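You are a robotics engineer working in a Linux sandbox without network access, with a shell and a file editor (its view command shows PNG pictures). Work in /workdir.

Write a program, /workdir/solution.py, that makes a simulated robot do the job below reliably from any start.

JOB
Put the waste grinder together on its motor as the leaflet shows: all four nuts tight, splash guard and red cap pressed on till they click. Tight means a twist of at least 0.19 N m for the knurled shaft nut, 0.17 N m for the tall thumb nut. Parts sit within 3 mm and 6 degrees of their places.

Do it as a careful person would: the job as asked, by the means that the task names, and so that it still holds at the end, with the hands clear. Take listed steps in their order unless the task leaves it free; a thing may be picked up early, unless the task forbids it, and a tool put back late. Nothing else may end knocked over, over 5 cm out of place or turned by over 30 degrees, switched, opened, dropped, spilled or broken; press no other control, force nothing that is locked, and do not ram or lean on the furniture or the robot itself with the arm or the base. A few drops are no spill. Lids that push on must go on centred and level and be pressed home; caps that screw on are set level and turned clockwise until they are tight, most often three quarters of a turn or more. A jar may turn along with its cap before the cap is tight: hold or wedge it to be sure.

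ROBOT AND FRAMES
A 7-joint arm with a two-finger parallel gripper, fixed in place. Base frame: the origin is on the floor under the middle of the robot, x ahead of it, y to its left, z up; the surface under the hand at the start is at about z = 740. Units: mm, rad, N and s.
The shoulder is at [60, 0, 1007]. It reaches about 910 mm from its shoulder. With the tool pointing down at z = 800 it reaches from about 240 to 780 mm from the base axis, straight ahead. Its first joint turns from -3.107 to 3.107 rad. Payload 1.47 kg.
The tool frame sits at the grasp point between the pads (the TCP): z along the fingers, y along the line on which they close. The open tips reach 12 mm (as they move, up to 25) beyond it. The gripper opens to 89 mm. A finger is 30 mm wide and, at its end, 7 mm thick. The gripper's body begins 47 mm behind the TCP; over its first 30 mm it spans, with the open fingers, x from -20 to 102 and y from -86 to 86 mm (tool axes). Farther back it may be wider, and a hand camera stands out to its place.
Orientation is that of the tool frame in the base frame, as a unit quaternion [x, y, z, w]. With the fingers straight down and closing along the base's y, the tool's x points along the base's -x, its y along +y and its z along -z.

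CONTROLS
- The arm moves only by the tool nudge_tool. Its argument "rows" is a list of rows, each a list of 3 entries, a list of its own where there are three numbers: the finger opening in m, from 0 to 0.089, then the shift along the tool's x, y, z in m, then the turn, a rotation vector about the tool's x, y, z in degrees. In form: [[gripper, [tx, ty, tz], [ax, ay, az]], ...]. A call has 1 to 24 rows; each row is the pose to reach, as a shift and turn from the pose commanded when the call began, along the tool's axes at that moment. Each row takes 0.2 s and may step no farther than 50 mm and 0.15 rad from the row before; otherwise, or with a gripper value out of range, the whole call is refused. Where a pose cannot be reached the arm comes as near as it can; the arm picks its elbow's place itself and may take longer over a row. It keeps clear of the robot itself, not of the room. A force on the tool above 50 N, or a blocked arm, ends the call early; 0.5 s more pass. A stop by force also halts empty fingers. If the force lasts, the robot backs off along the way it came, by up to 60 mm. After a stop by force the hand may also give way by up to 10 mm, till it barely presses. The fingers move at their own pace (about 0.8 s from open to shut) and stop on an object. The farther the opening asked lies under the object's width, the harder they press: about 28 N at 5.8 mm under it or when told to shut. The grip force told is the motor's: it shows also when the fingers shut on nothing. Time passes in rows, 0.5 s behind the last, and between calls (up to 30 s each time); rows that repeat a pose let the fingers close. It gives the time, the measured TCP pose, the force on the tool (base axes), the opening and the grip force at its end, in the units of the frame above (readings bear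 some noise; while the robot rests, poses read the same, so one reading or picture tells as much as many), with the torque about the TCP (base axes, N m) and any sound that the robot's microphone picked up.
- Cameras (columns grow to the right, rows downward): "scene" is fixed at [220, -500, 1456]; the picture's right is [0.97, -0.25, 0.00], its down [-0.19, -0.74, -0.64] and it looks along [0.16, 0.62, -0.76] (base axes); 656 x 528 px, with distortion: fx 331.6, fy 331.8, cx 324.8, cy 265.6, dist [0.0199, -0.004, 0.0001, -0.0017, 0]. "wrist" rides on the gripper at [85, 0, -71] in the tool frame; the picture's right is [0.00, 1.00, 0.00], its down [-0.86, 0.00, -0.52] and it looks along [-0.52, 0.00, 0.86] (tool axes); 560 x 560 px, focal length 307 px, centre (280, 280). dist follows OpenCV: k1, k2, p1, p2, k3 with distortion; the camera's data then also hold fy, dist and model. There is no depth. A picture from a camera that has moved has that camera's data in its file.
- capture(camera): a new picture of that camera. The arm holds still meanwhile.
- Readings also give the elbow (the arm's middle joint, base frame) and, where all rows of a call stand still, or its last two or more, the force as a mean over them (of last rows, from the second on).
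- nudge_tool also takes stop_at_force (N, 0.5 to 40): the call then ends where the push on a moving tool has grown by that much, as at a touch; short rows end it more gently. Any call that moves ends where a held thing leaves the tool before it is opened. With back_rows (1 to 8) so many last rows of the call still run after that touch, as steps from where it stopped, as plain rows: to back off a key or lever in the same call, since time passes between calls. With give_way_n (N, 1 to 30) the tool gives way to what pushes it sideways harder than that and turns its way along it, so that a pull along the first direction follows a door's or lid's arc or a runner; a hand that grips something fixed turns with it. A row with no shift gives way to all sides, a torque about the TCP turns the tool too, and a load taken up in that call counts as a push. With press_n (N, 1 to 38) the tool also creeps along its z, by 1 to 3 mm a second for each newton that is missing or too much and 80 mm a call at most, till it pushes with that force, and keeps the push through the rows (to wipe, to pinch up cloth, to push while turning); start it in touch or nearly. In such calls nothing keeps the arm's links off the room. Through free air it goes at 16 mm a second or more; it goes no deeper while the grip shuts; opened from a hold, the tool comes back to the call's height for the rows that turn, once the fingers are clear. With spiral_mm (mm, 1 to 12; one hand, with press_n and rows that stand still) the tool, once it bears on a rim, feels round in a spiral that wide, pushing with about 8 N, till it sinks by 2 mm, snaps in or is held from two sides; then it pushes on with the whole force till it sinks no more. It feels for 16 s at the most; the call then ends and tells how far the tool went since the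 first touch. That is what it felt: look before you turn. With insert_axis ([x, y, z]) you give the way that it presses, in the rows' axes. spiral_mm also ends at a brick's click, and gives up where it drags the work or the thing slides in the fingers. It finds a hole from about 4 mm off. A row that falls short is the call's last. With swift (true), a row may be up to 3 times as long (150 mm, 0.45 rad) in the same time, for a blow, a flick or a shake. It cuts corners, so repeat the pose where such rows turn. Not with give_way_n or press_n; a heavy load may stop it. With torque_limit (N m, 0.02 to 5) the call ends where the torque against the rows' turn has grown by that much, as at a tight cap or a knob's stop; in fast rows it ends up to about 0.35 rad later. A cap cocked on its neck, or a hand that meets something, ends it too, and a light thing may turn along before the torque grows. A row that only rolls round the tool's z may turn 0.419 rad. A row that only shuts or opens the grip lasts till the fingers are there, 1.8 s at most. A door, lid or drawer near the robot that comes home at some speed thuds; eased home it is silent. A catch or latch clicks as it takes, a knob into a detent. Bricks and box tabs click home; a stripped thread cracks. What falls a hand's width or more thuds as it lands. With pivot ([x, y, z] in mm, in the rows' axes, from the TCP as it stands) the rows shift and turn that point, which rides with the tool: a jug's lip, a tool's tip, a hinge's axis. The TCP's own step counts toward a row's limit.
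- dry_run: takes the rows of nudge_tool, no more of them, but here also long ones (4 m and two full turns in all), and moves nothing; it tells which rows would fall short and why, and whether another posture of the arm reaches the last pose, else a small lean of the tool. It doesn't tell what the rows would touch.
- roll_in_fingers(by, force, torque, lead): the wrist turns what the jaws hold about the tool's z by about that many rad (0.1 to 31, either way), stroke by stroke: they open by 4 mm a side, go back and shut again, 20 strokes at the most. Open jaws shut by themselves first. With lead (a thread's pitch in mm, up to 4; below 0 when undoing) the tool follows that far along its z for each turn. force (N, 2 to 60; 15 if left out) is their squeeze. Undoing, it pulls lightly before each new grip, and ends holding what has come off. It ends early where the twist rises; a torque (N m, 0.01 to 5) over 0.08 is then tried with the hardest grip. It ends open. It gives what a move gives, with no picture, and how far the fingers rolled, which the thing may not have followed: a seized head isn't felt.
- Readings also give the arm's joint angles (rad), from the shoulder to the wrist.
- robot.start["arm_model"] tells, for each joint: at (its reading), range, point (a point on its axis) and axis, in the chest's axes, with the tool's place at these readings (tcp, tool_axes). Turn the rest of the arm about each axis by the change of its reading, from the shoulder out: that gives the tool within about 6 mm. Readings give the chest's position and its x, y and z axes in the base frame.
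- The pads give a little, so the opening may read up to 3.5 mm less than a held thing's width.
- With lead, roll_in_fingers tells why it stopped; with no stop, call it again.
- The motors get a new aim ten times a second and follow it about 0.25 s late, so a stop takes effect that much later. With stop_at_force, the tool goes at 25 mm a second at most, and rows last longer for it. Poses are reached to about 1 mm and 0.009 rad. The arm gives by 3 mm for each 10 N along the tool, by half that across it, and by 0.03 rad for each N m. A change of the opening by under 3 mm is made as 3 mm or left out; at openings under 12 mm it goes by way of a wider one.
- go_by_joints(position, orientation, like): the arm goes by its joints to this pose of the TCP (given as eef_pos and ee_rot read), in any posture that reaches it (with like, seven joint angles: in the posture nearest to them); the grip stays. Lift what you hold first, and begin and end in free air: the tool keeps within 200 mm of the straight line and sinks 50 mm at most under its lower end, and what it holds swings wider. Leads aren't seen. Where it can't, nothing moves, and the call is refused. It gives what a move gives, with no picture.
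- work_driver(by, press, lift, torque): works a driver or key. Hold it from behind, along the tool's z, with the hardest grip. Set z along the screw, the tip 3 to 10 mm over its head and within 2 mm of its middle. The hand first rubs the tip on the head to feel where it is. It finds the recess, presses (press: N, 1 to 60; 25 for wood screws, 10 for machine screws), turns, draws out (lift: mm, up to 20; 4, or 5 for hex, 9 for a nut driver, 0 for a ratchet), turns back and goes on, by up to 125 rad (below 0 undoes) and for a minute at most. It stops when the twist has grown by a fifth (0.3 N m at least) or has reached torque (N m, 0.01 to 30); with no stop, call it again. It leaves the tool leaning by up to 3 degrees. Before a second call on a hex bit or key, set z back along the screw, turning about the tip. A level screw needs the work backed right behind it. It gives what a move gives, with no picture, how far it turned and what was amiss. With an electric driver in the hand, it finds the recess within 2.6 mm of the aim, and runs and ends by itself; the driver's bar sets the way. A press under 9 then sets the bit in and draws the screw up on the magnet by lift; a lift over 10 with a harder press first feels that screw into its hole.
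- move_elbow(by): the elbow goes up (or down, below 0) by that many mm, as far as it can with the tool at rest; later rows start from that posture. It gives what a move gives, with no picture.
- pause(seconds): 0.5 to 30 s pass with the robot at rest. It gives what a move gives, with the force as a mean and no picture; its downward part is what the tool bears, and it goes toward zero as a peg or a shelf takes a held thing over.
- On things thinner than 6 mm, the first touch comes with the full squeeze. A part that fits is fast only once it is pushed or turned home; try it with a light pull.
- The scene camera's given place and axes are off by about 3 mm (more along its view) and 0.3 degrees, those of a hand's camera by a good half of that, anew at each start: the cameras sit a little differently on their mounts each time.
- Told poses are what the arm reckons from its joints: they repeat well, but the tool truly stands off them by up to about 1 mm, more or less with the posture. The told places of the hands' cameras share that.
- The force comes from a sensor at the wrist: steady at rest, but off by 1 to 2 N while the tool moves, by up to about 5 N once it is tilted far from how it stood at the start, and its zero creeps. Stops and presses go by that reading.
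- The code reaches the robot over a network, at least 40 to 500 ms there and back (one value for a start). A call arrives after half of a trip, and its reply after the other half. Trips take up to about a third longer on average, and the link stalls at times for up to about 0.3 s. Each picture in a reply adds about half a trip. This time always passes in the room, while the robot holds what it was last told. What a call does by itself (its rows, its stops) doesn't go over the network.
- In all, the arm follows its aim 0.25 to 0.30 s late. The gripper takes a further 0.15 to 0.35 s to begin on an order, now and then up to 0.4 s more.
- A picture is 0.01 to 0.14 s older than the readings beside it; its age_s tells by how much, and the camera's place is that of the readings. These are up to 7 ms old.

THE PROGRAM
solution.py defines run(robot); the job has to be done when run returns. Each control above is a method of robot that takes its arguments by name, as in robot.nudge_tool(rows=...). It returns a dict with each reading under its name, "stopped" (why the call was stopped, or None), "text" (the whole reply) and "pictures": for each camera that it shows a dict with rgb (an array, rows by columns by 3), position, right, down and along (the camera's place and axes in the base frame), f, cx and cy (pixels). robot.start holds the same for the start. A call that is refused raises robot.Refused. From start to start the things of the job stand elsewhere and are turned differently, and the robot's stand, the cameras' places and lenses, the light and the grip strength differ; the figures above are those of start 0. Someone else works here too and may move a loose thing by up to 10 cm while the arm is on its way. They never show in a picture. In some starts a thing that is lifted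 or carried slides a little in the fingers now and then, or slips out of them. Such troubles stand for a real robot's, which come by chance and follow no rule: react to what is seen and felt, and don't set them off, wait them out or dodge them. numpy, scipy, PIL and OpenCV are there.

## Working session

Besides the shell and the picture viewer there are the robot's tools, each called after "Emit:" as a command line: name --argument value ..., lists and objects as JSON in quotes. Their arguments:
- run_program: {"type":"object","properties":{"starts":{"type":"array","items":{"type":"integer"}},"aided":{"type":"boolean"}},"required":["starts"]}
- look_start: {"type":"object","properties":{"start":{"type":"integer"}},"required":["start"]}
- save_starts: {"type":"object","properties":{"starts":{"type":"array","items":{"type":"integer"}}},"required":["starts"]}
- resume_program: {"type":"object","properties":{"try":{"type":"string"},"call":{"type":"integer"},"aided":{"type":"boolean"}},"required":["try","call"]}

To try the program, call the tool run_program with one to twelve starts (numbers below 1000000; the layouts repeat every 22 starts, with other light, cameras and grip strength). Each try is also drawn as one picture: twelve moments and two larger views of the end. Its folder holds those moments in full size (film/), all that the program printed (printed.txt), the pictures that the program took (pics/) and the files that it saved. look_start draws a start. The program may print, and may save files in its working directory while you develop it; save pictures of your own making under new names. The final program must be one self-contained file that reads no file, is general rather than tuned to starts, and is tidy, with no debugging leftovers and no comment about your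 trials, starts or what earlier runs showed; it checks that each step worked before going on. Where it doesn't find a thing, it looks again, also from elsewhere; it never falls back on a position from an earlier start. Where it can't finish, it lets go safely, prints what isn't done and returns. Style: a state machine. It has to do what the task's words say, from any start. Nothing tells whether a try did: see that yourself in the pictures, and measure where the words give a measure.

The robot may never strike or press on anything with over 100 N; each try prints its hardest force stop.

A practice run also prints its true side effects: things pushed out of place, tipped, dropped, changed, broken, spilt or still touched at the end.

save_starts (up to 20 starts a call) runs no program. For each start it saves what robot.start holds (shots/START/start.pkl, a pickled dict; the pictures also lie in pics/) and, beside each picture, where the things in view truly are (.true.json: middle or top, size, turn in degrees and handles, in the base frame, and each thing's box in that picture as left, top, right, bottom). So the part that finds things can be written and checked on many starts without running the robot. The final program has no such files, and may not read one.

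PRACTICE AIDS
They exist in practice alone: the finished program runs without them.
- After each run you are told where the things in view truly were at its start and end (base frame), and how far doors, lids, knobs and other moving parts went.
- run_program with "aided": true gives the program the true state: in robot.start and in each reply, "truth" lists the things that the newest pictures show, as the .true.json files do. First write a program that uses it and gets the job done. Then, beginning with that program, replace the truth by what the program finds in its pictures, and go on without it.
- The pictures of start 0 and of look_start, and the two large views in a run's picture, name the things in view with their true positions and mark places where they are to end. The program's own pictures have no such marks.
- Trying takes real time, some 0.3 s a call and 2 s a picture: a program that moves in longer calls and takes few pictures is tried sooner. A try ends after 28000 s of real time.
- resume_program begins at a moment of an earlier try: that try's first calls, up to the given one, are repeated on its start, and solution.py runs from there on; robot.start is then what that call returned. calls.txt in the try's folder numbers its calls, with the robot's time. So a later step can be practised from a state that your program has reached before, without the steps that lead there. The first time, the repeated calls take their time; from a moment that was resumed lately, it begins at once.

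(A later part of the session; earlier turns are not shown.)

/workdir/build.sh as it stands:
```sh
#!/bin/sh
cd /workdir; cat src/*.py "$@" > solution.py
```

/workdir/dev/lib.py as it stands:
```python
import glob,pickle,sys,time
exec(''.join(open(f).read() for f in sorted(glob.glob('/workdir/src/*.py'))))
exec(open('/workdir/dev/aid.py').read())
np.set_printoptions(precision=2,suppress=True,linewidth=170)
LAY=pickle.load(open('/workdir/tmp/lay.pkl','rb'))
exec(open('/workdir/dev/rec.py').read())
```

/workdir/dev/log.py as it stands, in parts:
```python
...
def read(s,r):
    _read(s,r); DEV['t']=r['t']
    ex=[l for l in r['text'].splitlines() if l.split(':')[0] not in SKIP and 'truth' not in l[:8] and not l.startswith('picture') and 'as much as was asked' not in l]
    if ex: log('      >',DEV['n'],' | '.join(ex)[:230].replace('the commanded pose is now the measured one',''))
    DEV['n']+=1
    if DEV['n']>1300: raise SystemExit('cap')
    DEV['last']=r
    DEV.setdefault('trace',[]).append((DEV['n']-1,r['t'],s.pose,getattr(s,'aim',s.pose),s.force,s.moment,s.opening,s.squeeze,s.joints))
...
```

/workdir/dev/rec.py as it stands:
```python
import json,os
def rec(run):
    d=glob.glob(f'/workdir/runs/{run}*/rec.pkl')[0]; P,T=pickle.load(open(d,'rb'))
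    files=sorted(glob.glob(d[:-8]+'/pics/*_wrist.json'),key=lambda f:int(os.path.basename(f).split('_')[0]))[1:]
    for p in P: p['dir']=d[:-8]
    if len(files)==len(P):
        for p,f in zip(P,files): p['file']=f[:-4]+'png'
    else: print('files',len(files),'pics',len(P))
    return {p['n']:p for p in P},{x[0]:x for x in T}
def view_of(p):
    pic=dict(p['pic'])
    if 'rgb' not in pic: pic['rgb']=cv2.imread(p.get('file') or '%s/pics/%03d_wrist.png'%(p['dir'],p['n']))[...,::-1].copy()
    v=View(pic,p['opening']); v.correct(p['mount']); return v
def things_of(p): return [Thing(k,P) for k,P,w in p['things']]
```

```bash
cd /workdir && cat src/70* && cat tmp/w2.py && cat dev/log.py
```

```text
# ---------------------------------------------------------------- looking round

LOOKOUTS = np.array([(-220, -140), (-80, -360), (-80, -300), (0, -220), (0, -60),
                     (-160, 20), (-160, 220), (-80, 220), (0, 220)])


def moved_by(before, after):
    """The farthest that any point of a thing has moved."""
    return np.linalg.norm(after.skin - before.skin, axis=1).max()


class Looker(Mover):
    """Finds the bench and keeps track of the things on it."""

    def __init__(self, robot):
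        super().__init__(robot)
        self.bench, self.rounds, self.strays, self.handled = None, 0, [], set()
        self.built = [Thing("motor", shift(z=TABLE))]

    @property
    def motor(self):
        return self.built[0]

    def place_motor(self, pose):
        """Takes note of where the motor is, with all that is on it."""
        change = pose @ inv(self.motor.pose)
        for thing in self.built + self.strays:
            thing.pose = change @ thing.pose

    def others(self, thing):
        return [other for other in self.obstacles if other is not thing]

    def lacking(self, kind):
        return STOCK[kind] - sum(thing.kind == kind for thing in self.loose + self.built)

    def draw_in(self):
        """Brings the hand away from the robot's mast and over its foot, where no wall is; returns that place."""
        tool = turned(self.arm.pose, SHOULDER, max(outward(self.arm.pose[:3, 3]) - 1, 0))
        home = shift(*SHOULDER) @ rz(outward(tool[:3, 3])) @ shift(200, 0, 230)
        self.arm.trace([tool, shift(*(home - tool)[:3, 3]) @ tool])
        return home

    def spot_motor(self, home):
        """Looks outward for the motor; tells whether it shows."""
        def in_reach(thing):
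            return 250 < apart(thing.pose, shift(*SHOULDER)) < 850

        found = []
        for heading in (2.85, 2.2, -2.2, -2.85):
            self.arm.swing(home @ facing(heading))
            ahead = (home @ shift(300))[:3, 3]
            found += candidates([self.arm.picture()], LOOKS["motor"], ahead, 520, 4, allowed=in_reach)
        found = [each for each in found if each.seen > 300]
        if found:
            self.place_motor(max(found, key=lambda each: each.score).pose)
        return bool(found)

    def measure_motor(self):
        """Measures the motor from three sides, and with it how the camera sits; tells whether that worked."""
        rough = self.motor.pose
        over = drawn_in(shift(*rough[:2, 3], TABLE + 205) @ facing(outward(rough[:3, 3])))
        views = []
        for roll in (-2.1, 0, 2.1):
            self.travel(over @ rz(roll))
            views.append(self.arm.picture())
        motor, mount = gauge_motor(views, rough)
        if motor.score > FOUND:
            self.place_motor(motor.pose)
            self.arm.mount = mount
        return motor.score > FOUND

    def look_down(self, x, y):
        """A picture from high over a place in the bench frame."""
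        place = self.bench @ shift(x, y)
        out = max(apart(place, shift(*SHOULDER)), 380)
        eye = shift(*SHOULDER[:2], TABLE + 390) @ rz(outward(place[:3, 3])) @ shift(out)
        tool = eye @ facing(0, 0.54)
        self.travel(drawn_in(shift(*(eye - tool @ CAMERA)[:3, 3]) @ tool))
        return self.arm.picture()

    def look_round(self):
        """Pictures of the whole bench, each time from other places."""
        aside = min(self.rounds, 1) * 45 * np.array([math.cos(2.4 * self.rounds), math.sin(2.4 * self.rounds)])
        self.rounds += 1
        return [self.look_down(x, min(y, LOOKOUTS[:, 1].max())) for x, y in LOOKOUTS + aside]

    def vacant(self, thing, mounted=False):
        """Whether the thing would lie on the bench, and not in a known one; if `mounted`, not in one of its kind."""
        middle = thing.bounds[0][None]
        x, y, _ = apply(inv(self.bench), middle)[0]
        others = [other for other in self.loose + self.built if other.kind == thing.kind or not mounted]
        if thing.overturned and min(other.distance(thing.skin).min() for other in others) < -2:
            return False
        return -262 < x < 320 and -385 < y < 330 and all(
            other.distance(middle)[0] > 4.5 * (other.kind == "thumb nut") for other in others)

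    def discover(self, views, middle, reach):
        """Adds what is lacking and shows in the views: on the table, on a peg or where a stray part was to go."""
        known = list(self.loose)
        for kind in filter(self.lacking, STOCK):
            looks = [LOOKS[kind]] + [look for look in FALLEN if look.kind == kind and kind in self.handled]
            found = [thing for look in looks for thing in candidates(
                views, look, middle, reach, self.lacking(kind) + 3, self.obstacles, self.vacant)]
            if kind == "thumb nut":
                pegs = [peg for thing in self.loose if thing.kind == "holder" for peg in thing.pose @ PEGS]
                stood = [refit(Thing(kind, peg), views, self.obstacles, 3) for peg in pegs]
                found += [each for each in stood if each.score > FOUND and painted(each, views, NUT_PAINTS)]
            strays = [refit(thing, views, self.obstacles) for thing in self.strays if thing.kind == kind]
            found += [each for each in strays if each.score > min(FOUND, LOOKS[kind].score)]
            for thing in sorted(found, key=lambda each: -each.score):
                if self.lacking(kind) and self.vacant(thing, thing in strays):
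                    thing.doubtful = kind in self.handled and kind in (*ROLLERS, *MOUTHS) and thing not in strays
                    self.loose.append(thing)
        for thing in self.loose:
            if thing.reclining and thing not in known:
                thing.pose = refit(thing, views, self.others(thing)).pose

    def gone(self, thing, views):
        """Whether the views show the thing's place well, and the thing isn't there."""
        views = [view for view in views if view.sample(view.free, view.project(thing.skin)).mean() > 0.8]
        if not views:
            return False
        seen = refit(thing, views, self.others(thing))
        shown = seen.seen > 0.6 * sum(len(view.edges_of(seen)[0]) for view in views)
        return shown and (seen.score < GONE or np.linalg.norm(seen.bounds[0] - thing.bounds[0]) > 9)

    def refresh(self, views, middle, reach):
        """Forgets what is gone and finds what is lacking round a place; tells whether all has stayed as it was."""
        before = self.loose
        self.loose = [thing for thing in before
                      if np.abs(thing.bounds[0] - middle).max() > reach or not self.gone(thing, views)]
        self.discover(views, middle, reach)
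        return self.loose == before

    def look_closely(self, thing):
        """Pictures of a small part from all sides that there is room for."""
        views = []
        self.arm.set_jaw(60)
        for side in thing.heading + circle(4):
            headings, leans, heights = np.meshgrid(side + np.array([0, 0.3, -0.3]), LEANS, [50, 75])
            tools = shift(*thing.bounds[0]) @ facing(headings, leans) @ shift(z=-heights)
            costs = effort(tools, 60, self.obstacles, 0) + np.abs(headings - side) + heights / 10
            if costs.min() < COSTLY:
                tool = tools.reshape(-1, 4, 4)[costs.argmin()]
                self.climb(tool, self.arrive(tool, 0), 0, stop_at_force=8)
                views.append(self.arm.picture())
        return views

    def follow_motor(self, views):
        """Takes note if the motor has been shifted or turned; tells whether it is still about there."""
        top = next((thing for thing in self.built if thing.kind == "hopper"), self.motor)
        seen = fit(top, views, window=5, others=self.others(top))
        if seen.score < FOUND:
            seen = fit_around(top, views, self.others(top), 14)
        if seen.score > FOUND and moved_by(top, seen) > 4:
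            self.place_motor(seen.pose @ inv(top.pose) @ self.motor.pose)
        return seen.score > GONE

    def follow_base(self, base, view):
        """Measures anew what a part goes on, unless it shows at a flat angle; returns how that has moved."""
        others = self.others(base) + ([self.carried()] if self.held else [])
        fits = [fit(base, [view], (3, 3, 0.03, 1e-4, 1e-4, 0.04), window, others) for window in (4, 10, 20)]
        if base.kind == "plate":
            fits.append(respin(fits[0], [view], others))
        seen = max(fits, key=lambda each: each.score)
        change = seen.pose @ inv(base.pose)
        if seen.seen < 60 or view.pose[2, 2] > -0.4:
            return np.eye(4)
        if base.kind in ("motor", "hopper"):
            if seen.score < FOUND or moved_by(base, seen) < 1.5:
                return np.eye(4)
            self.place_motor(change @ self.motor.pose)
        elif seen.score < GONE:
            raise Trouble(f"the {base.kind} is not where it was")
        else:
            base.pose = seen.pose
        return change

    def inspect(self, part):
        """The part as it shows on its seat; from higher up and turned if it doesn't show well."""
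        def look():
            views = [self.arm.picture()]
            if part.kind in ROUND:
                return fit(part, views, (2, 2, 0.03, 1e-4, 1e-4, 0.15), 6, self.obstacles)
            return refit(part, views, self.obstacles, 6)

        seen = look()
        if seen.score < GONE + 0.08:
            roll = -math.copysign(1.6, self.arm.joints[6])
            self.arrive(self.arm.aim @ rz(roll), 20)
            seen = max(seen, look(), key=lambda each: each.score)
        return seen
# hopper fit in align pictures of thumb nuts / guard / cap
exec(open('/workdir/dev/lib.py').read())
for d in sorted(glob.glob('runs/03[67]_*')):
    P,T=pickle.load(open(d+'/rec.pkl','rb')); o=[]
    for p in P:
        if p['state']=='align' and p['target'][0]=='thumb nut' and p['target'][3]=='motor':
            v=view_of(p); th=[Thing(k,q) for k,q,w in p['things']]; held=Thing(p['held'][0],p['tool']@p['held'][1]); r=[]
            for kind in('motor','hopper'):
                b=[t for t in th if t.kind==kind][0]; others=[t for t in th if t is not b]+[held]
                s=max([fit(b,[v],(3,3,0.03,1e-4,1e-4,0.04),w,others) for w in(4,10,20)],key=lambda e:e.score)
                g=p['target'][2]; e=(inv(g)@s.pose@inv(b.pose)@g)[:2,3]
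                r.append('%d/%d[%.1f %.1f]'%(100*s.score,s.seen,*e)+(' %.1f'%math.degrees(heading_of(inv(b.pose)@s.pose)) if kind=='hopper' else ''))
            o.append(' '.join(r))
    print(d[-3:],' | '.join(o),flush=True)

# ---- dev logging (never in the final file)
import pickle,time,traceback
np.set_printoptions(precision=2,suppress=True,linewidth=200)
LOG=open('log.txt','w'); DEV=dict(n=0,truth=[],ims=[],job=None,view=None,t=0,pics=[])
def log(*a): print(*a,file=LOG,flush=True)
def U(P): return (untwist(P)*[1,1,1,57.3,57.3,57.3]).round(1)
SKIP=('hardest press of base, trunk or arm so far','stops so far','t','eef_pos','ee_rot','contact_force','moment','opening','grasp_force','joint angles','elbow','chest position','chest axes','mean force','joints allow a turn about the tool\'s z of')
_read=Arm.read
def read(s,r):
    _read(s,r); DEV['t']=r['t']
    ex=[l for l in r['text'].splitlines() if l.split(':')[0] not in SKIP and 'truth' not in l[:8] and not l.startswith('picture') and 'as much as was asked' not in l]
    if ex: log('      >',DEV['n'],' | '.join(ex)[:230].replace('the commanded pose is now the measured one',''))
    DEV['n']+=1
    if DEV['n']>1300: raise SystemExit('cap')
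    DEV['last']=r
    DEV.setdefault('trace',[]).append((DEV['n']-1,r['t'],s.pose,getattr(s,'aim',s.pose),s.force,s.moment,s.opening,s.squeeze,s.joints))
Arm.read=read
_pic=Arm.picture
def pic(s):
    r=s.robot.capture(camera='wrist'); v=View(r['pictures']['wrist'],s.opening); v.correct(s.mount); DEV['view']=v; j=DEV['job']; DEV['n']+=1; DEV['last']=r; DEV['truth']=r.get('truth') or []
    DEV['pics'].append(dict(n=DEV['n']-1,state=DEV.get('state'),pic={k:x for k,x in DEV['last']['pictures']['wrist'].items() if k!='rgb'},opening=s.opening,tool=s.pose,mount=s.mount.copy(),truth=DEV['last'].get('truth'),
        things=[(t.kind,t.pose.copy(),w) for w,L in(('loose',j.loose),('built',j.built),('room',j.room)) for t in L],held=j.held and (j.held.kind,j.held.pose.copy()),target=j.move and (j.move.thing.kind,j.move.thing.pose.copy(),j.move.goal.copy(),j.move.step.on)))
    return v
Arm.picture=pic
def terr(t):
    """believed minus true, by the box middle"""
    c=[x for x in DEV['truth'] if NAMES.get(x['name'])==t.kind]
    if not c: return ''
    sk=apply(inv(t.pose),t.skin); mid=apply(t.pose,(sk.max(0)+sk.min(0))[None]/2)[0]
    x=min(c,key=lambda x:np.linalg.norm(mid-x['centre'])); e=mid-x['centre']
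    return 'ERR[%.1f %.1f %.1f]'%tuple(e)+(' tilt%d'%x['tilt'] if x.get('tilt') else '')+(' yaw%.1f'%math.degrees(wrap(2*(heading_of(t.pose)-heading_of(from_truth(x).pose)))/2) if t.kind in('lug','plate','hopper','holder','motor') else '')
_fit=fit
def fit(thing,views,*a,**k):
    f=_fit(thing,views,*a,**k); DEV.setdefault('fits',[]).append((thing,f)); return f
def show(things,txt,**k):
    DEV['ims'].append(label(drawn(DEV['view'],things,others=things,N=200,**k),'%d %s'%(DEV['n']-1,txt)))
def wrapstate(name):
    f=getattr(Job,name)
    def g(s):
        DEV['job']=s; DEV['state']=name; DEV['fits']=[]; n=DEV['n0']=DEV['n']; t0=time.process_time(); a=s.arm; m=s.move; h0=s.held and s.held.pose.copy()
        try: nx=f(s)
        except Exception as e:
            log('%4d %-8s TROUBLE %r open %.1f sq %.1f F'%(n,name,e,a.opening,a.squeeze),a.force); 
            if name in('align','check','grip'): show([x[1] for x in DEV['fits'][-2:]],'TROUBLE')
            raise
        F=DEV['fits']; o=[]
        if name=='find_motor': o=['%.2f'%max(x[1].score for x in F[-9:]),U(s.bench),U(a.mount),terr(s.built[0])]
        if name=='survey': o=[' '.join('%s%d%s'%(t.kind[:3],100*t.score,'L'*t.leaning) for t in s.loose),'lack',[k for k in STOCK if s.lacking(k)]]
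        if name=='plan' and nx.__name__ in('approach','size_up'): m=s.move; o=['==',m.thing.kind,'->',m.step.on,'cost %.1f lean %d'%(m.cost,math.degrees(math.asin(m.tool[2,0]))),'j7 %.1f'%posture(m.tool)[0][6],'h%d'%m.hold.cost if m.hold.cost else '']
        if name=='approach':
            G=[x for x in F if x[1].kind==m.thing.kind]; b=max(G[-4:] if m.thing.lying or m.thing.kind=='lug' else G[-2:] if m.thing.kind in('plate','hopper') else G[-1:],key=lambda x:x[1].score,default=None)
            if b: o=['%.2f/%d off %.1f'%(b[1].score,b[1].seen,moved_by(*b)),terr(b[1]),'top',' '.join('%s%d'%(x[1].kind[:3],100*x[1].score) for x in F if x[1].score<.4 and x[1].seen)[:60]]; show([b[1]],'pre %.2f'%b[1].score)
        if name=='examine':
            b=s.loose[-1]; V=DEV['close']; o=[DEV['closely'].kind,'was tilt %.0f'%math.degrees(tilt_of(DEV['closely'].pose)),'views',len(V),'best %.2f'%max([x[1].score for x in F]+[0]),'|',b.kind,'%.2f tilt %.0f'%(b.score,math.degrees(tilt_of(b.pose))),terr(b)]
            if b.kind in MOUTHS: o+=['mouth',*['%.2f'%mouth_shade(e,V) for e in (b,b.upended())]]
            for v in V: DEV['view']=v; show([b],'exam',size=45)
        if name=='size_up': b=max((x[1] for x in F),key=lambda x:x.score); o=['%.2f/%d'%(b.score,b.seen),U(inv(F[0][0].pose)@b.pose)[[0,1,5]],terr(b)]; show([b],'holder')
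        if name=='grip': o=['open %.1f sq %.1f'%(a.opening,a.squeeze),]
        if name=='align':
            o=[terr(Thing(s.held.kind,DEV['pics'][-1]['tool']@s.held.pose))] if F else []
            if F: 
                p0=[p for k,p,w in DEV['pics'][-1]['things'] if k==m.step.on][0]
                b=max((x[1] for x in F),key=lambda x:x.score); o+=['| base %.2f/%d'%(b.score,b.seen),U(inv(p0)@b.pose)[[0,1,5]],terr(b)]
                show([Thing(s.held.kind,DEV['pics'][-1]['tool']@s.held.pose),b],'align')
        if name=='seat': o=['n%d'%(DEV['n']-n),'over %.1f'%(s.height_over(m.goal)-m.step.proud),'dxy',U(inv(m.goal)@s.carried().pose)[:2],'F',a.force]
        if name=='check': f1=max((x[1] for x in F),key=lambda x:x.score); o=['%.2f/%d'%(f1.score,f1.seen),U(inv(m.goal)@f1.pose)[[0,1,5]],terr(Thing(f1.kind,m.goal))]; show([f1],'check',size=110)
        if name not in('release','carry','screw','push') and not(name=='plan' and not o): log('%4d %-8s'%(n,name),*o,'' if nx is None or name not in('approach',) or nx.__name__=='grip' else 'REPLAN','(%.0fs)'%(time.process_time()-t0) if time.process_time()-t0>4 else '')
        return nx
    g.__name__=name; setattr(Job,name,g)
for name in 'find_motor survey plan examine size_up approach grip swivel carry align seat screw push release check recover give_up finish'.split(): wrapstate(name)
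_close=Looker.look_closely
def look_closely(s,t): DEV['closely']=t; DEV['close']=_close(s,t); return DEV['close']
Looker.look_closely=look_closely
_fm=Looker.follow_motor
def follow_motor(s,V):
    P=s.motor.pose.copy(); t0=time.process_time(); r=_fm(s,V); log('     motor %.2f fits %d'%(max(x[1].score for x in DEV['fits'] if x[1].kind in('motor','hopper')),len(DEV['fits'])),U(inv(P)@s.motor.pose)[[0,1,5]],'%.0fs'%(time.process_time()-t0)); return r
Looker.follow_motor=follow_motor
_tight=Wrench.tighten
def tighten(s):
    n=len(DEV['trace']); r=_tight(s); log('     tighten %.2f turns %.2f range %.1f %.1f'%(r,s.total/TURN,s.first,s.last),'Mz',np.array([x[5][2] for x in DEV['trace'][n+1:]])[:22],'F',s.arm.force,'maxF %.0f'%max(np.hypot(*x[4][:2]) for x in DEV['trace'] if x[0]>DEV['n0'])); return r
Wrench.tighten=tighten
_press=Fitter.press
def press(s):
    n=len(DEV['trace']); r=_press(s); log('     press',r,'Fz',np.array([x[4][2] for x in DEV['trace'][n:]]).round(),'z',np.array([x[2][2,3]-DEV['trace'][n-1][2][2,3] for x in DEV['trace'][n:]]).round(1)); return r
Fitter.press=press
class Spy:
    def __init__(s,r): s.r=r
    def __getattr__(s,k):
        f=getattr(s.r,k)
        if k not in('go_by_joints','move_elbow','nudge_tool'): return f
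        def g(**a):
            try: r=f(**a)
            except s.r.Refused as e: log('      > REFUSED',DEV['n'],k,str(e)[:40]); raise
            if k=='move_elbow': log('      > elbow',DEV['n'],DEV['trace'][-1][8][1:3],np.array(r['joint angles'])[1:3])
            elif k=='go_by_joints' and np.abs(np.array(r['joint angles'])-a['like']).max()>.3: log('      > POSTURE',DEV['n'],np.array(a['like']),np.array(r['joint angles']))
            return r
        return g
_run=run
def run(robot):
    log('BEGIN',time.strftime('%H:%M:%S'))
    try: _run(Spy(robot))
    except Exception: log(traceback.format_exc()); raise
    finally:
        log('END',time.strftime('%H:%M:%S'),'calls',DEV['n'],'t',DEV['t'],'cpu %.0f'%time.process_time())
        if DEV['ims']: sheet(DEV['ims'],'sheet.png',8)
        pickle.dump((DEV['pics'],DEV['trace']),open('rec.pkl','wb'))
```

```bash
cd /workdir && cat src/20* src/60*
```

```text
# ---------------------------------------------------------------- the parts

EARS = (0.0, math.radians(110), -math.radians(110))
STUD_CIRCLE, PIN_CIRCLE, INLET_CIRCLE, PEG_PITCH = 82.0, 33.0, 66.0, 42.0
FLOOR, RIM, STUD_TOP, SHAFT_TOP = 103.0, 115.0, 136.0, 148.0
STUDS = [(STUD_CIRCLE * math.cos(a), STUD_CIRCLE * math.sin(a)) for a in EARS]

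SOLIDS = {
    "motor": [Tube(62, 97, RIM, 59), Tube(59, 0, FLOOR), Tube(6, FLOOR, 135), Tube(3.6, 135, SHAFT_TOP)]
    + [Bar((61, 91), (-8.7, 8.7), (107, RIM), rz(a)) for a in EARS]
    + [Tube(3, RIM, STUD_TOP, 0, x, y) for x, y in STUDS],
    "seal": [Tube(15, 0, 9, 6.3)],
    "spacer": [Tube(11, 0, 10, 6.3)],
    "plate": [Tube(52, 0, 4), Tube(13, 4, 16.5, 6.3)]
    + [Tube(3.2, 4, 16.5, 0, x) for x in (PIN_CIRCLE, -PIN_CIRCLE)]
    + [Dots(2.2, (-16, 0, 16), ys, 4) for ys in ((28, 40), (-28, -40))],
    "lug": [Tube(8, 0, 11, 4), Bar((6, 16.6), (-5.3, 5.3), (0, 11))],
    "shaft nut": [Tube(12.8, 0, 16, 4.2)],
    "ring": [Tube(57, 0, 40, 54.2)],
    "hopper": [Tube(62, 0, 34), Tube(62, 34, 66, 36, top=39.5), Tube(39.5, 66, 81.5, 36),
               Tube(11, 50, 54.5, 0, -INLET_CIRCLE), Tube(7.6, 54.5, 70.3, 0, -INLET_CIRCLE)]
    + [Bar((61, 75), (-7.8, 7.8), (0, 5), rz(a)) for a in EARS]
    + [Tube(9.7, 0, 5, 3.8, x, y) for x, y in STUDS],
    "thumb nut": [Tube(7, 0, 40, 3.6), Tube(12.5, 40, 53.6)],
    "guard": [Tube(45, 0, 11.7, 40), Tube(45, 11.7, 14.7, 22)],
    "cap": [Tube(11, 0, 18.6), Dots(8, [0], [0], 0)],
    "holder": [Bar((-62, 62), (-20, 20), (0, 8.5))]
    + [Tube(2.7, 8.5, 22, 0, x) for x in (-PEG_PITCH, 0, PEG_PITCH)],
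    "leaflet": [Bar((0, 2), (-210, 210), (0, 310), ry(math.radians(31.5)))],
    "easel": [Bar((35, 195), (-210, 210), (0, 50)), Bar((90, 195), (-210, 210), (0, 140))],
    # The wall and the next job's things, in the bench frame.
    "room": [Bar((-900, 900), (347, 700), (-700, 900)),
             Bar((0, 200), (-900, -428), (0, 310), shift(180) @ ry(math.radians(31.5))),
             Bar((57, 105), (-900, -392), (0, 112)), Bar((-244, -12), (-900, -395), (0, 34)),
             Bar((-244, 57), (-900, -460), (0, 45))],
}
STOCK = {"hopper": 1, "plate": 1, "ring": 1, "guard": 1, "holder": 1, "thumb nut": 3,
         "seal": 1, "cap": 1, "shaft nut": 1, "spacer": 1, "lug": 2}
ROUND = ("seal", "spacer", "shaft nut", "ring", "thumb nut", "guard", "cap")
PEGS = shift(np.array([-PEG_PITCH, 0, PEG_PITCH]), 0, 8.5)
LYING = shift(-27, 0, 6.9) @ ry(math.radians(82))


def tipped(kind, tilt):
    """The pose in which the kind touches the ground, tipped by an angle about its middle."""
    pose = ry(tilt) @ shift(*-Thing(kind, np.eye(4)).bounds[0])
    return shift(z=-Thing(kind, pose).skin[:, 2].min()) @ pose


@dataclass(eq=False)
class Thing:
    """A part at a pose; `score` and `seen` tell how well and on how many edge points it matched a picture.

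    It is `doubtful` as long as it isn't known which way up it has landed.
    """
    kind: str
    pose: np.ndarray
    score: float = 1.0
    seen: int = 0
    doubtful: bool = False

    @property
    def solids(self):
        return SOLIDS[self.kind]

    @property
    def bounds(self):
        """The middle and the radius of a ball round it."""
        middle = np.mean([solid.middle for solid in self.solids if solid.size], 0)
        size = max(np.linalg.norm(solid.middle - middle) + solid.size for solid in self.solids)
        return apply(self.pose, middle[None])[0], size

    @property
    def skin(self):
        """Points on its rims and corners."""
        return apply(self.pose, np.vstack([solid.edges(solid.middle)[0][::4] for solid in self.solids]))

    @property
    def lying(self):
        return 0.8 < tilt_of(self.pose) < 2.4

    @property
    def inverted(self):
        return tilt_of(self.pose) >= 2.4

    @property
    def reclining(self):
        """Whether it is a thumb nut on its side, as they come."""
        return self.lying and self.kind == "thumb nut"

    @property
    def leaning(self):
        return self.reclining and abs(tilt_of(self.pose) - tilt_of(LYING)) > 0.1

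    @property
    def overturned(self):
        return self.inverted or self.lying and not self.reclining

    @property
    def heading(self):
        return math.atan2(self.pose[1, 2], self.pose[0, 2]) if self.lying else heading_of(self.pose)

    def distance(self, points):
        local = apply(inv(self.pose), points)
        return np.min([solid.distance(local) for solid in self.solids], 0)

    def upended(self):
        return replace(self, pose=self.pose @ shift(z=self.solids[0].high) @ rx(math.pi))

    def grounded(self):
        return replace(self, pose=shift(z=TABLE - self.skin[:, 2].min()) @ self.pose)

    def settled(self):
        """The thing at rest on the table, after it has tipped back to the last quarter turn."""
        tilt = (tilt_of(self.pose) + 0.05) // (TURN / 4) * TURN / 4
        foot = shift(*self.bounds[0][:2], TABLE) @ rz(self.heading + math.pi * self.inverted)
        return replace(self, pose=foot @ tipped(self.kind, tilt))


# ---------------------------------------------------------------- moving about

WAY_MARKS = 17


def drawn_back(tool):
    """The pose, nearer to the shoulder and higher."""
    out = (tool[:3, 3] - SHOULDER) * [1, 1, 0]
    step = unit(out) * (400 - np.linalg.norm(out)) + [0, 0, max(1070 - tool[2, 3], 0)]
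    return shift(*step) @ tool


class Mover:
    """Moves the hand, and what it holds, clear of the things that are known."""

    def __init__(self, robot):
        self.arm = Arm(robot)
        self.loose, self.built, self.room = [], [], []
        self.held, self.slant = None, False

    @property
    def obstacles(self):
        return self.loose + self.built + self.room

    def carried(self):
        """The held part, in the base frame."""
        return replace(self.held, pose=self.arm.pose @ self.held.pose)

    def balls(self):
        load = self.held.skin if self.held else np.zeros((0, 3))
        return np.vstack([hand_balls(self.arm.opening), np.c_[load, np.zeros(len(load))]])

    def headroom(self, tool):
        """How far the tool must rise to pass over everything."""
        sky = max([TABLE + SHAFT_TOP] + [thing.skin[:, 2].max() for thing in self.built]) + 30
        return max(sky - lowest(tool, self.balls()), 0)

    def climb(self, tool, start, end, **options):
        """Goes up or down over a tool pose, from one height over it to another."""
        heights = np.linspace(start, end, 2 + int(abs(end - start) / 25))
        return self.arm.trace(raised(tool, heights[1:], self.slant), **options)

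    def lift(self):
        for _ in range(3):
            height = self.headroom(self.arm.aim)
            if height < 3 or not self.climb(self.arm.aim, 0, height):
                return
            if self.held:
                break
        raise Trouble(f"stopped while lifting: {self.arm.stopped}")

    def room_on(self, route):
        """How much room a way by the joints leaves, up to what is enough."""
        marks = [self.arm.joints, *posture(np.array(route))[0]]
        joints = np.vstack([np.linspace(a, b, 25) for a, b in zip(marks, marks[1:])])
        rooms = clearances(chain(joints)[2], joints, self.balls(), self.obstacles).min(1)
        return min(rooms.min(), 12, rooms[0] - 1, rooms[-1] - 1)

    def travel(self, pose):
        """Lifts the hand and takes it to a pose in free air."""
        self.lift()
        self.slant = False
        first, last = drawn_back(self.arm.aim), drawn_back(pose)
        for mark in max([pose], [first, pose], [last, pose], [first, last, pose], key=self.room_on):
            joints = np.array([posture(self.arm.aim)[0], posture(mark)[0]])
            legs = 1 + int(abs(joints[1, 0] - joints[0, 0]) / 0.9)
            for leg in [*chain(np.linspace(*joints, legs + 1)[1:-1])[2], mark]:
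                self.arm.swing(leg, gently=bool(self.held))

    def arrive(self, tool, height, slant=False):
        """Takes the hand over a tool pose, no lower than `height`; returns how high over it the hand is."""
        height = max(height, self.headroom(tool))
        self.travel(raised(tool, height, slant))
        self.slant = slant
        return height

    def low_way(self, height, end):
        """The level way toward a pose at a height over the hand, as far as there is room on it and above it."""
        balls, start = self.balls(), raised(self.arm.aim, height, self.slant)
        way = chain(np.linspace(*posture(np.array([start, end]))[0], WAY_MARKS))[2]
        lows = lowest(way, balls)
        way = shift(z=lows[0] - lows) @ way
        above = raised(way[:, None], RISES)
        joints, _, good = posture(above)
        good &= clearances(above, joints, balls, self.obstacles).min(-1) > 12
        return way[:np.argmin(np.r_[good.all(1) & posture(way)[2], False])]

    def convey(self, tool, height):
        """Like `arrive`, but keeps the held part low over the table for as much of the way as it can."""
        if self.carried().skin[:, 2].min() < TABLE + 20:
            ways = {low: self.low_way(low, raised(tool, height)) for low in (30, 50, 70)}
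            low = max(ways, key=lambda low: len(ways[low]) - low / 25 + 9 * (len(ways[low]) == WAY_MARKS))
            if len(ways[low]) > 2:
                if self.climb(self.arm.aim, 0, low):
                    raise Trouble(f"stopped while lifting: {self.arm.stopped}")
                self.slant = False
                for mark in ways[low][:0:-4][::-1]:
                    self.arm.swing(mark, gently=True)
                if len(ways[low]) == WAY_MARKS:
                    return max(self.arm.aim[2, 3] - tool[2, 3], height)
        return self.arrive(tool, height)
```

```bash
cd /workdir && cat dev/lib.py | head -40; sed -i "s/P,T=pickle.load(open(d+'\/rec.pkl','rb')); o=\[\]/P,T=rec(d[5:]); o=[]/; s/for p in P:/for p in P.values():/" tmp/w2.py && ./build.sh && timeout 500 python tmp/w2.py
```

```text
import glob,pickle,sys,time
exec(''.join(open(f).read() for f in sorted(glob.glob('/workdir/src/*.py'))))
exec(open('/workdir/dev/aid.py').read())
np.set_printoptions(precision=2,suppress=True,linewidth=170)
LAY=pickle.load(open('/workdir/tmp/lay.pkl','rb'))
exec(open('/workdir/dev/rec.py').read())
121 61/74[0.1 0.5] 59/112[0.9 1.4] -0.3 | 62/235[0.2 -0.1] 58/318[0.1 -0.9] -0.2 | 66/30[-0.2 1.0] 57/599[-0.4 -1.1] -0.1
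124 66/255[0.1 -0.4] 56/324[0.8 0.3] -0.6 | 64/228[-0.3 -0.3] 66/306[1.1 -1.1] -0.6 | 68/32[1.2 2.0] 64/563[-0.4 -0.7] -0.5
126 59/273[-0.2 0.1] 54/277[-0.4 0.9] -0.3 | 55/229[0.4 -0.2] 59/303[1.1 -2.3] -0.3 | 61/28[-0.3 0.9] 62/562[-1.5 -0.3] -0.2
127 58/271[-1.0 -1.7] 55/294[1.1 -0.7] -0.0 | 60/34[1.4 -1.5] 50/583[-1.2 0.7] -0.6 | 60/34[1.4 -2.6] 54/572[-0.4 -0.6] -0.7
130 68/267[0.1 -0.3] 62/274[0.8 0.2] 0.0 | 59/27[-0.1 0.3] 61/553[1.2 -2.7] -0.2 | 48/29[1.5 0.6] 60/554[0.5 2.2] -0.2
133 68/71[0.3 -0.6] 57/117[0.5 -0.7] -0.4 | 57/44[2.8 1.8] 58/563[1.7 -0.3] -0.2 | 66/31[1.1 1.5] 52/584[-1.4 -1.3] -0.0
135 63/272[-0.2 0.2] 67/286[0.3 -0.4] -0.1 | 65/263[-0.2 0.0] 72/292[1.1 0.7] -0.3 | 69/28[1.2 -0.1] 57/550[-0.9 0.6] -0.1
136 62/276[-0.2 0.4] 59/282[0.6 0.6] 0.1 | 65/256[-0.3 0.7] 63/297[1.9 0.8] 0.2 | 71/27[-0.1 -0.5] 61/582[-1.0 0.7] 0.2
137 66/73[1.3 0.6] 63/125[0.0 -0.0] -0.0 | 66/29[-1.0 1.9] 60/556[-2.4 0.7] -1.0 | 78/31[-0.0 -1.2] 56/556[-0.4 -0.9] -0.4
139 65/281[-0.2 0.0] 62/334[-0.0 -0.3] 0.0 | 59/226[-0.0 0.5] 54/305[2.1 1.5] -0.4 | 72/31[-0.8 -1.3] 61/563[-1.2 -0.1] -0.3
141 61/251[-0.1 -1.2] 55/308[1.0 -0.6] -0.4 | 58/261[-1.1 -0.4] 63/308[0.5 1.1] -0.3 | 67/29[1.5 0.4] 61/558[-0.5 -0.9] -0.3
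143 72/58[1.3 -2.3] 63/117[0.4 -1.3] -0.6 | 68/268[-0.2 -0.0] 67/318[-0.3 0.5] -0.2 | 70/27[-0.1 -0.9] 58/573[-0.1 -2.0] -0.1
122 62/274[-0.4 0.6] 56/240[0.2 0.6] 0.1 | 62/245[0.3 0.6] 67/256[2.0 -0.8] -0.2 | 60/32[2.5 1.0] 57/547[0.3 0.6] 0.2
123 59/266[-0.2 -0.3] 51/305[0.9 -0.5] 0.0 | 71/28[-1.3 2.0] 49/588[-0.7 0.8] 0.2 | 53/32[2.3 -0.8] 60/563[0.9 1.1] -0.1
125 74/280[-0.4 0.1] 64/282[0.1 0.7] -0.1 | 77/24[0.2 1.1] 62/558[0.8 -0.6] 0.1 | 77/27[1.1 0.3] 62/551[-0.8 0.2] 0.1
128 69/253[0.2 -0.2] 62/257[0.9 -0.2] -0.3 | 63/251[-0.5 0.3] 64/280[0.6 1.6] -0.2 | 79/30[-0.4 -0.8] 63/562[-1.3 -0.1] 0.0
129 65/268[0.0 0.2] 59/310[0.6 -0.0] -0.0 | 73/32[-0.2 -0.0] 55/567[-0.7 -0.7] -0.1 | 75/26[-0.7 -0.7] 62/572[-1.3 0.5] 0.2
131 68/277[-0.1 0.5] 60/336[0.7 1.2] -0.5 | 67/230[0.3 0.4] 66/307[2.5 0.7] -0.2 | 81/24[0.9 -0.5] 64/568[-0.3 1.0] -0.2
132 65/260[0.0 -0.1] 58/291[0.4 -0.8] 0.0 | 62/250[-0.2 0.3] 67/298[1.2 1.5] -0.2 | 59/29[1.6 0.1] 66/561[-1.1 1.2] -0.1
134 66/274[-0.2 -0.2] 59/302[0.5 -0.4] -0.1 | 74/31[-0.4 -0.1] 56/565[-0.5 -0.9] 0.0 | 75/27[-0.5 -0.3] 53/578[-0.9 0.8] -0.1
138 58/268[0.8 1.0] 55/304[1.9 -0.0] -0.5 | 63/29[-0.3 -1.5] 55/561[-1.0 -0.4] -0.0 | 57/33[1.9 0.3] 56/560[-0.3 0.4] 0.0
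140 58/277[-0.4 -0.3] 56/297[0.4 -0.2] 0.1 | 60/43[1.5 -2.1] 54/566[-0.9 0.2] -0.5 | 61/29[0.0 -2.9] 44/578[-0.6 -0.8] -0.6
142 65/279[-1.5 -0.5] 55/342[-0.4 -0.3] 1.0 | 66/32[1.1 -1.3] 57/559[-1.5 0.7] 0.1 | 70/30[-0.4 -2.3] 58/553[0.6 -0.5] -0.1
155 62/69[-0.3 -1.7] 61/118[0.9 -0.6] -0.4 | 64/237[-1.6 0.6] 62/318[-1.6 2.9] -0.5 | 71/32[0.6 2.0] 58/587[-1.5 0.4] 0.2
```

```bash
cd /workdir && awk 'length>120{print FILENAME": "FNR}' src/*; ./build.sh dev/aid.py dev/log.py && python -c "import ast;ast.parse(open('solution.py').read())"
```

```text
(no output)
```

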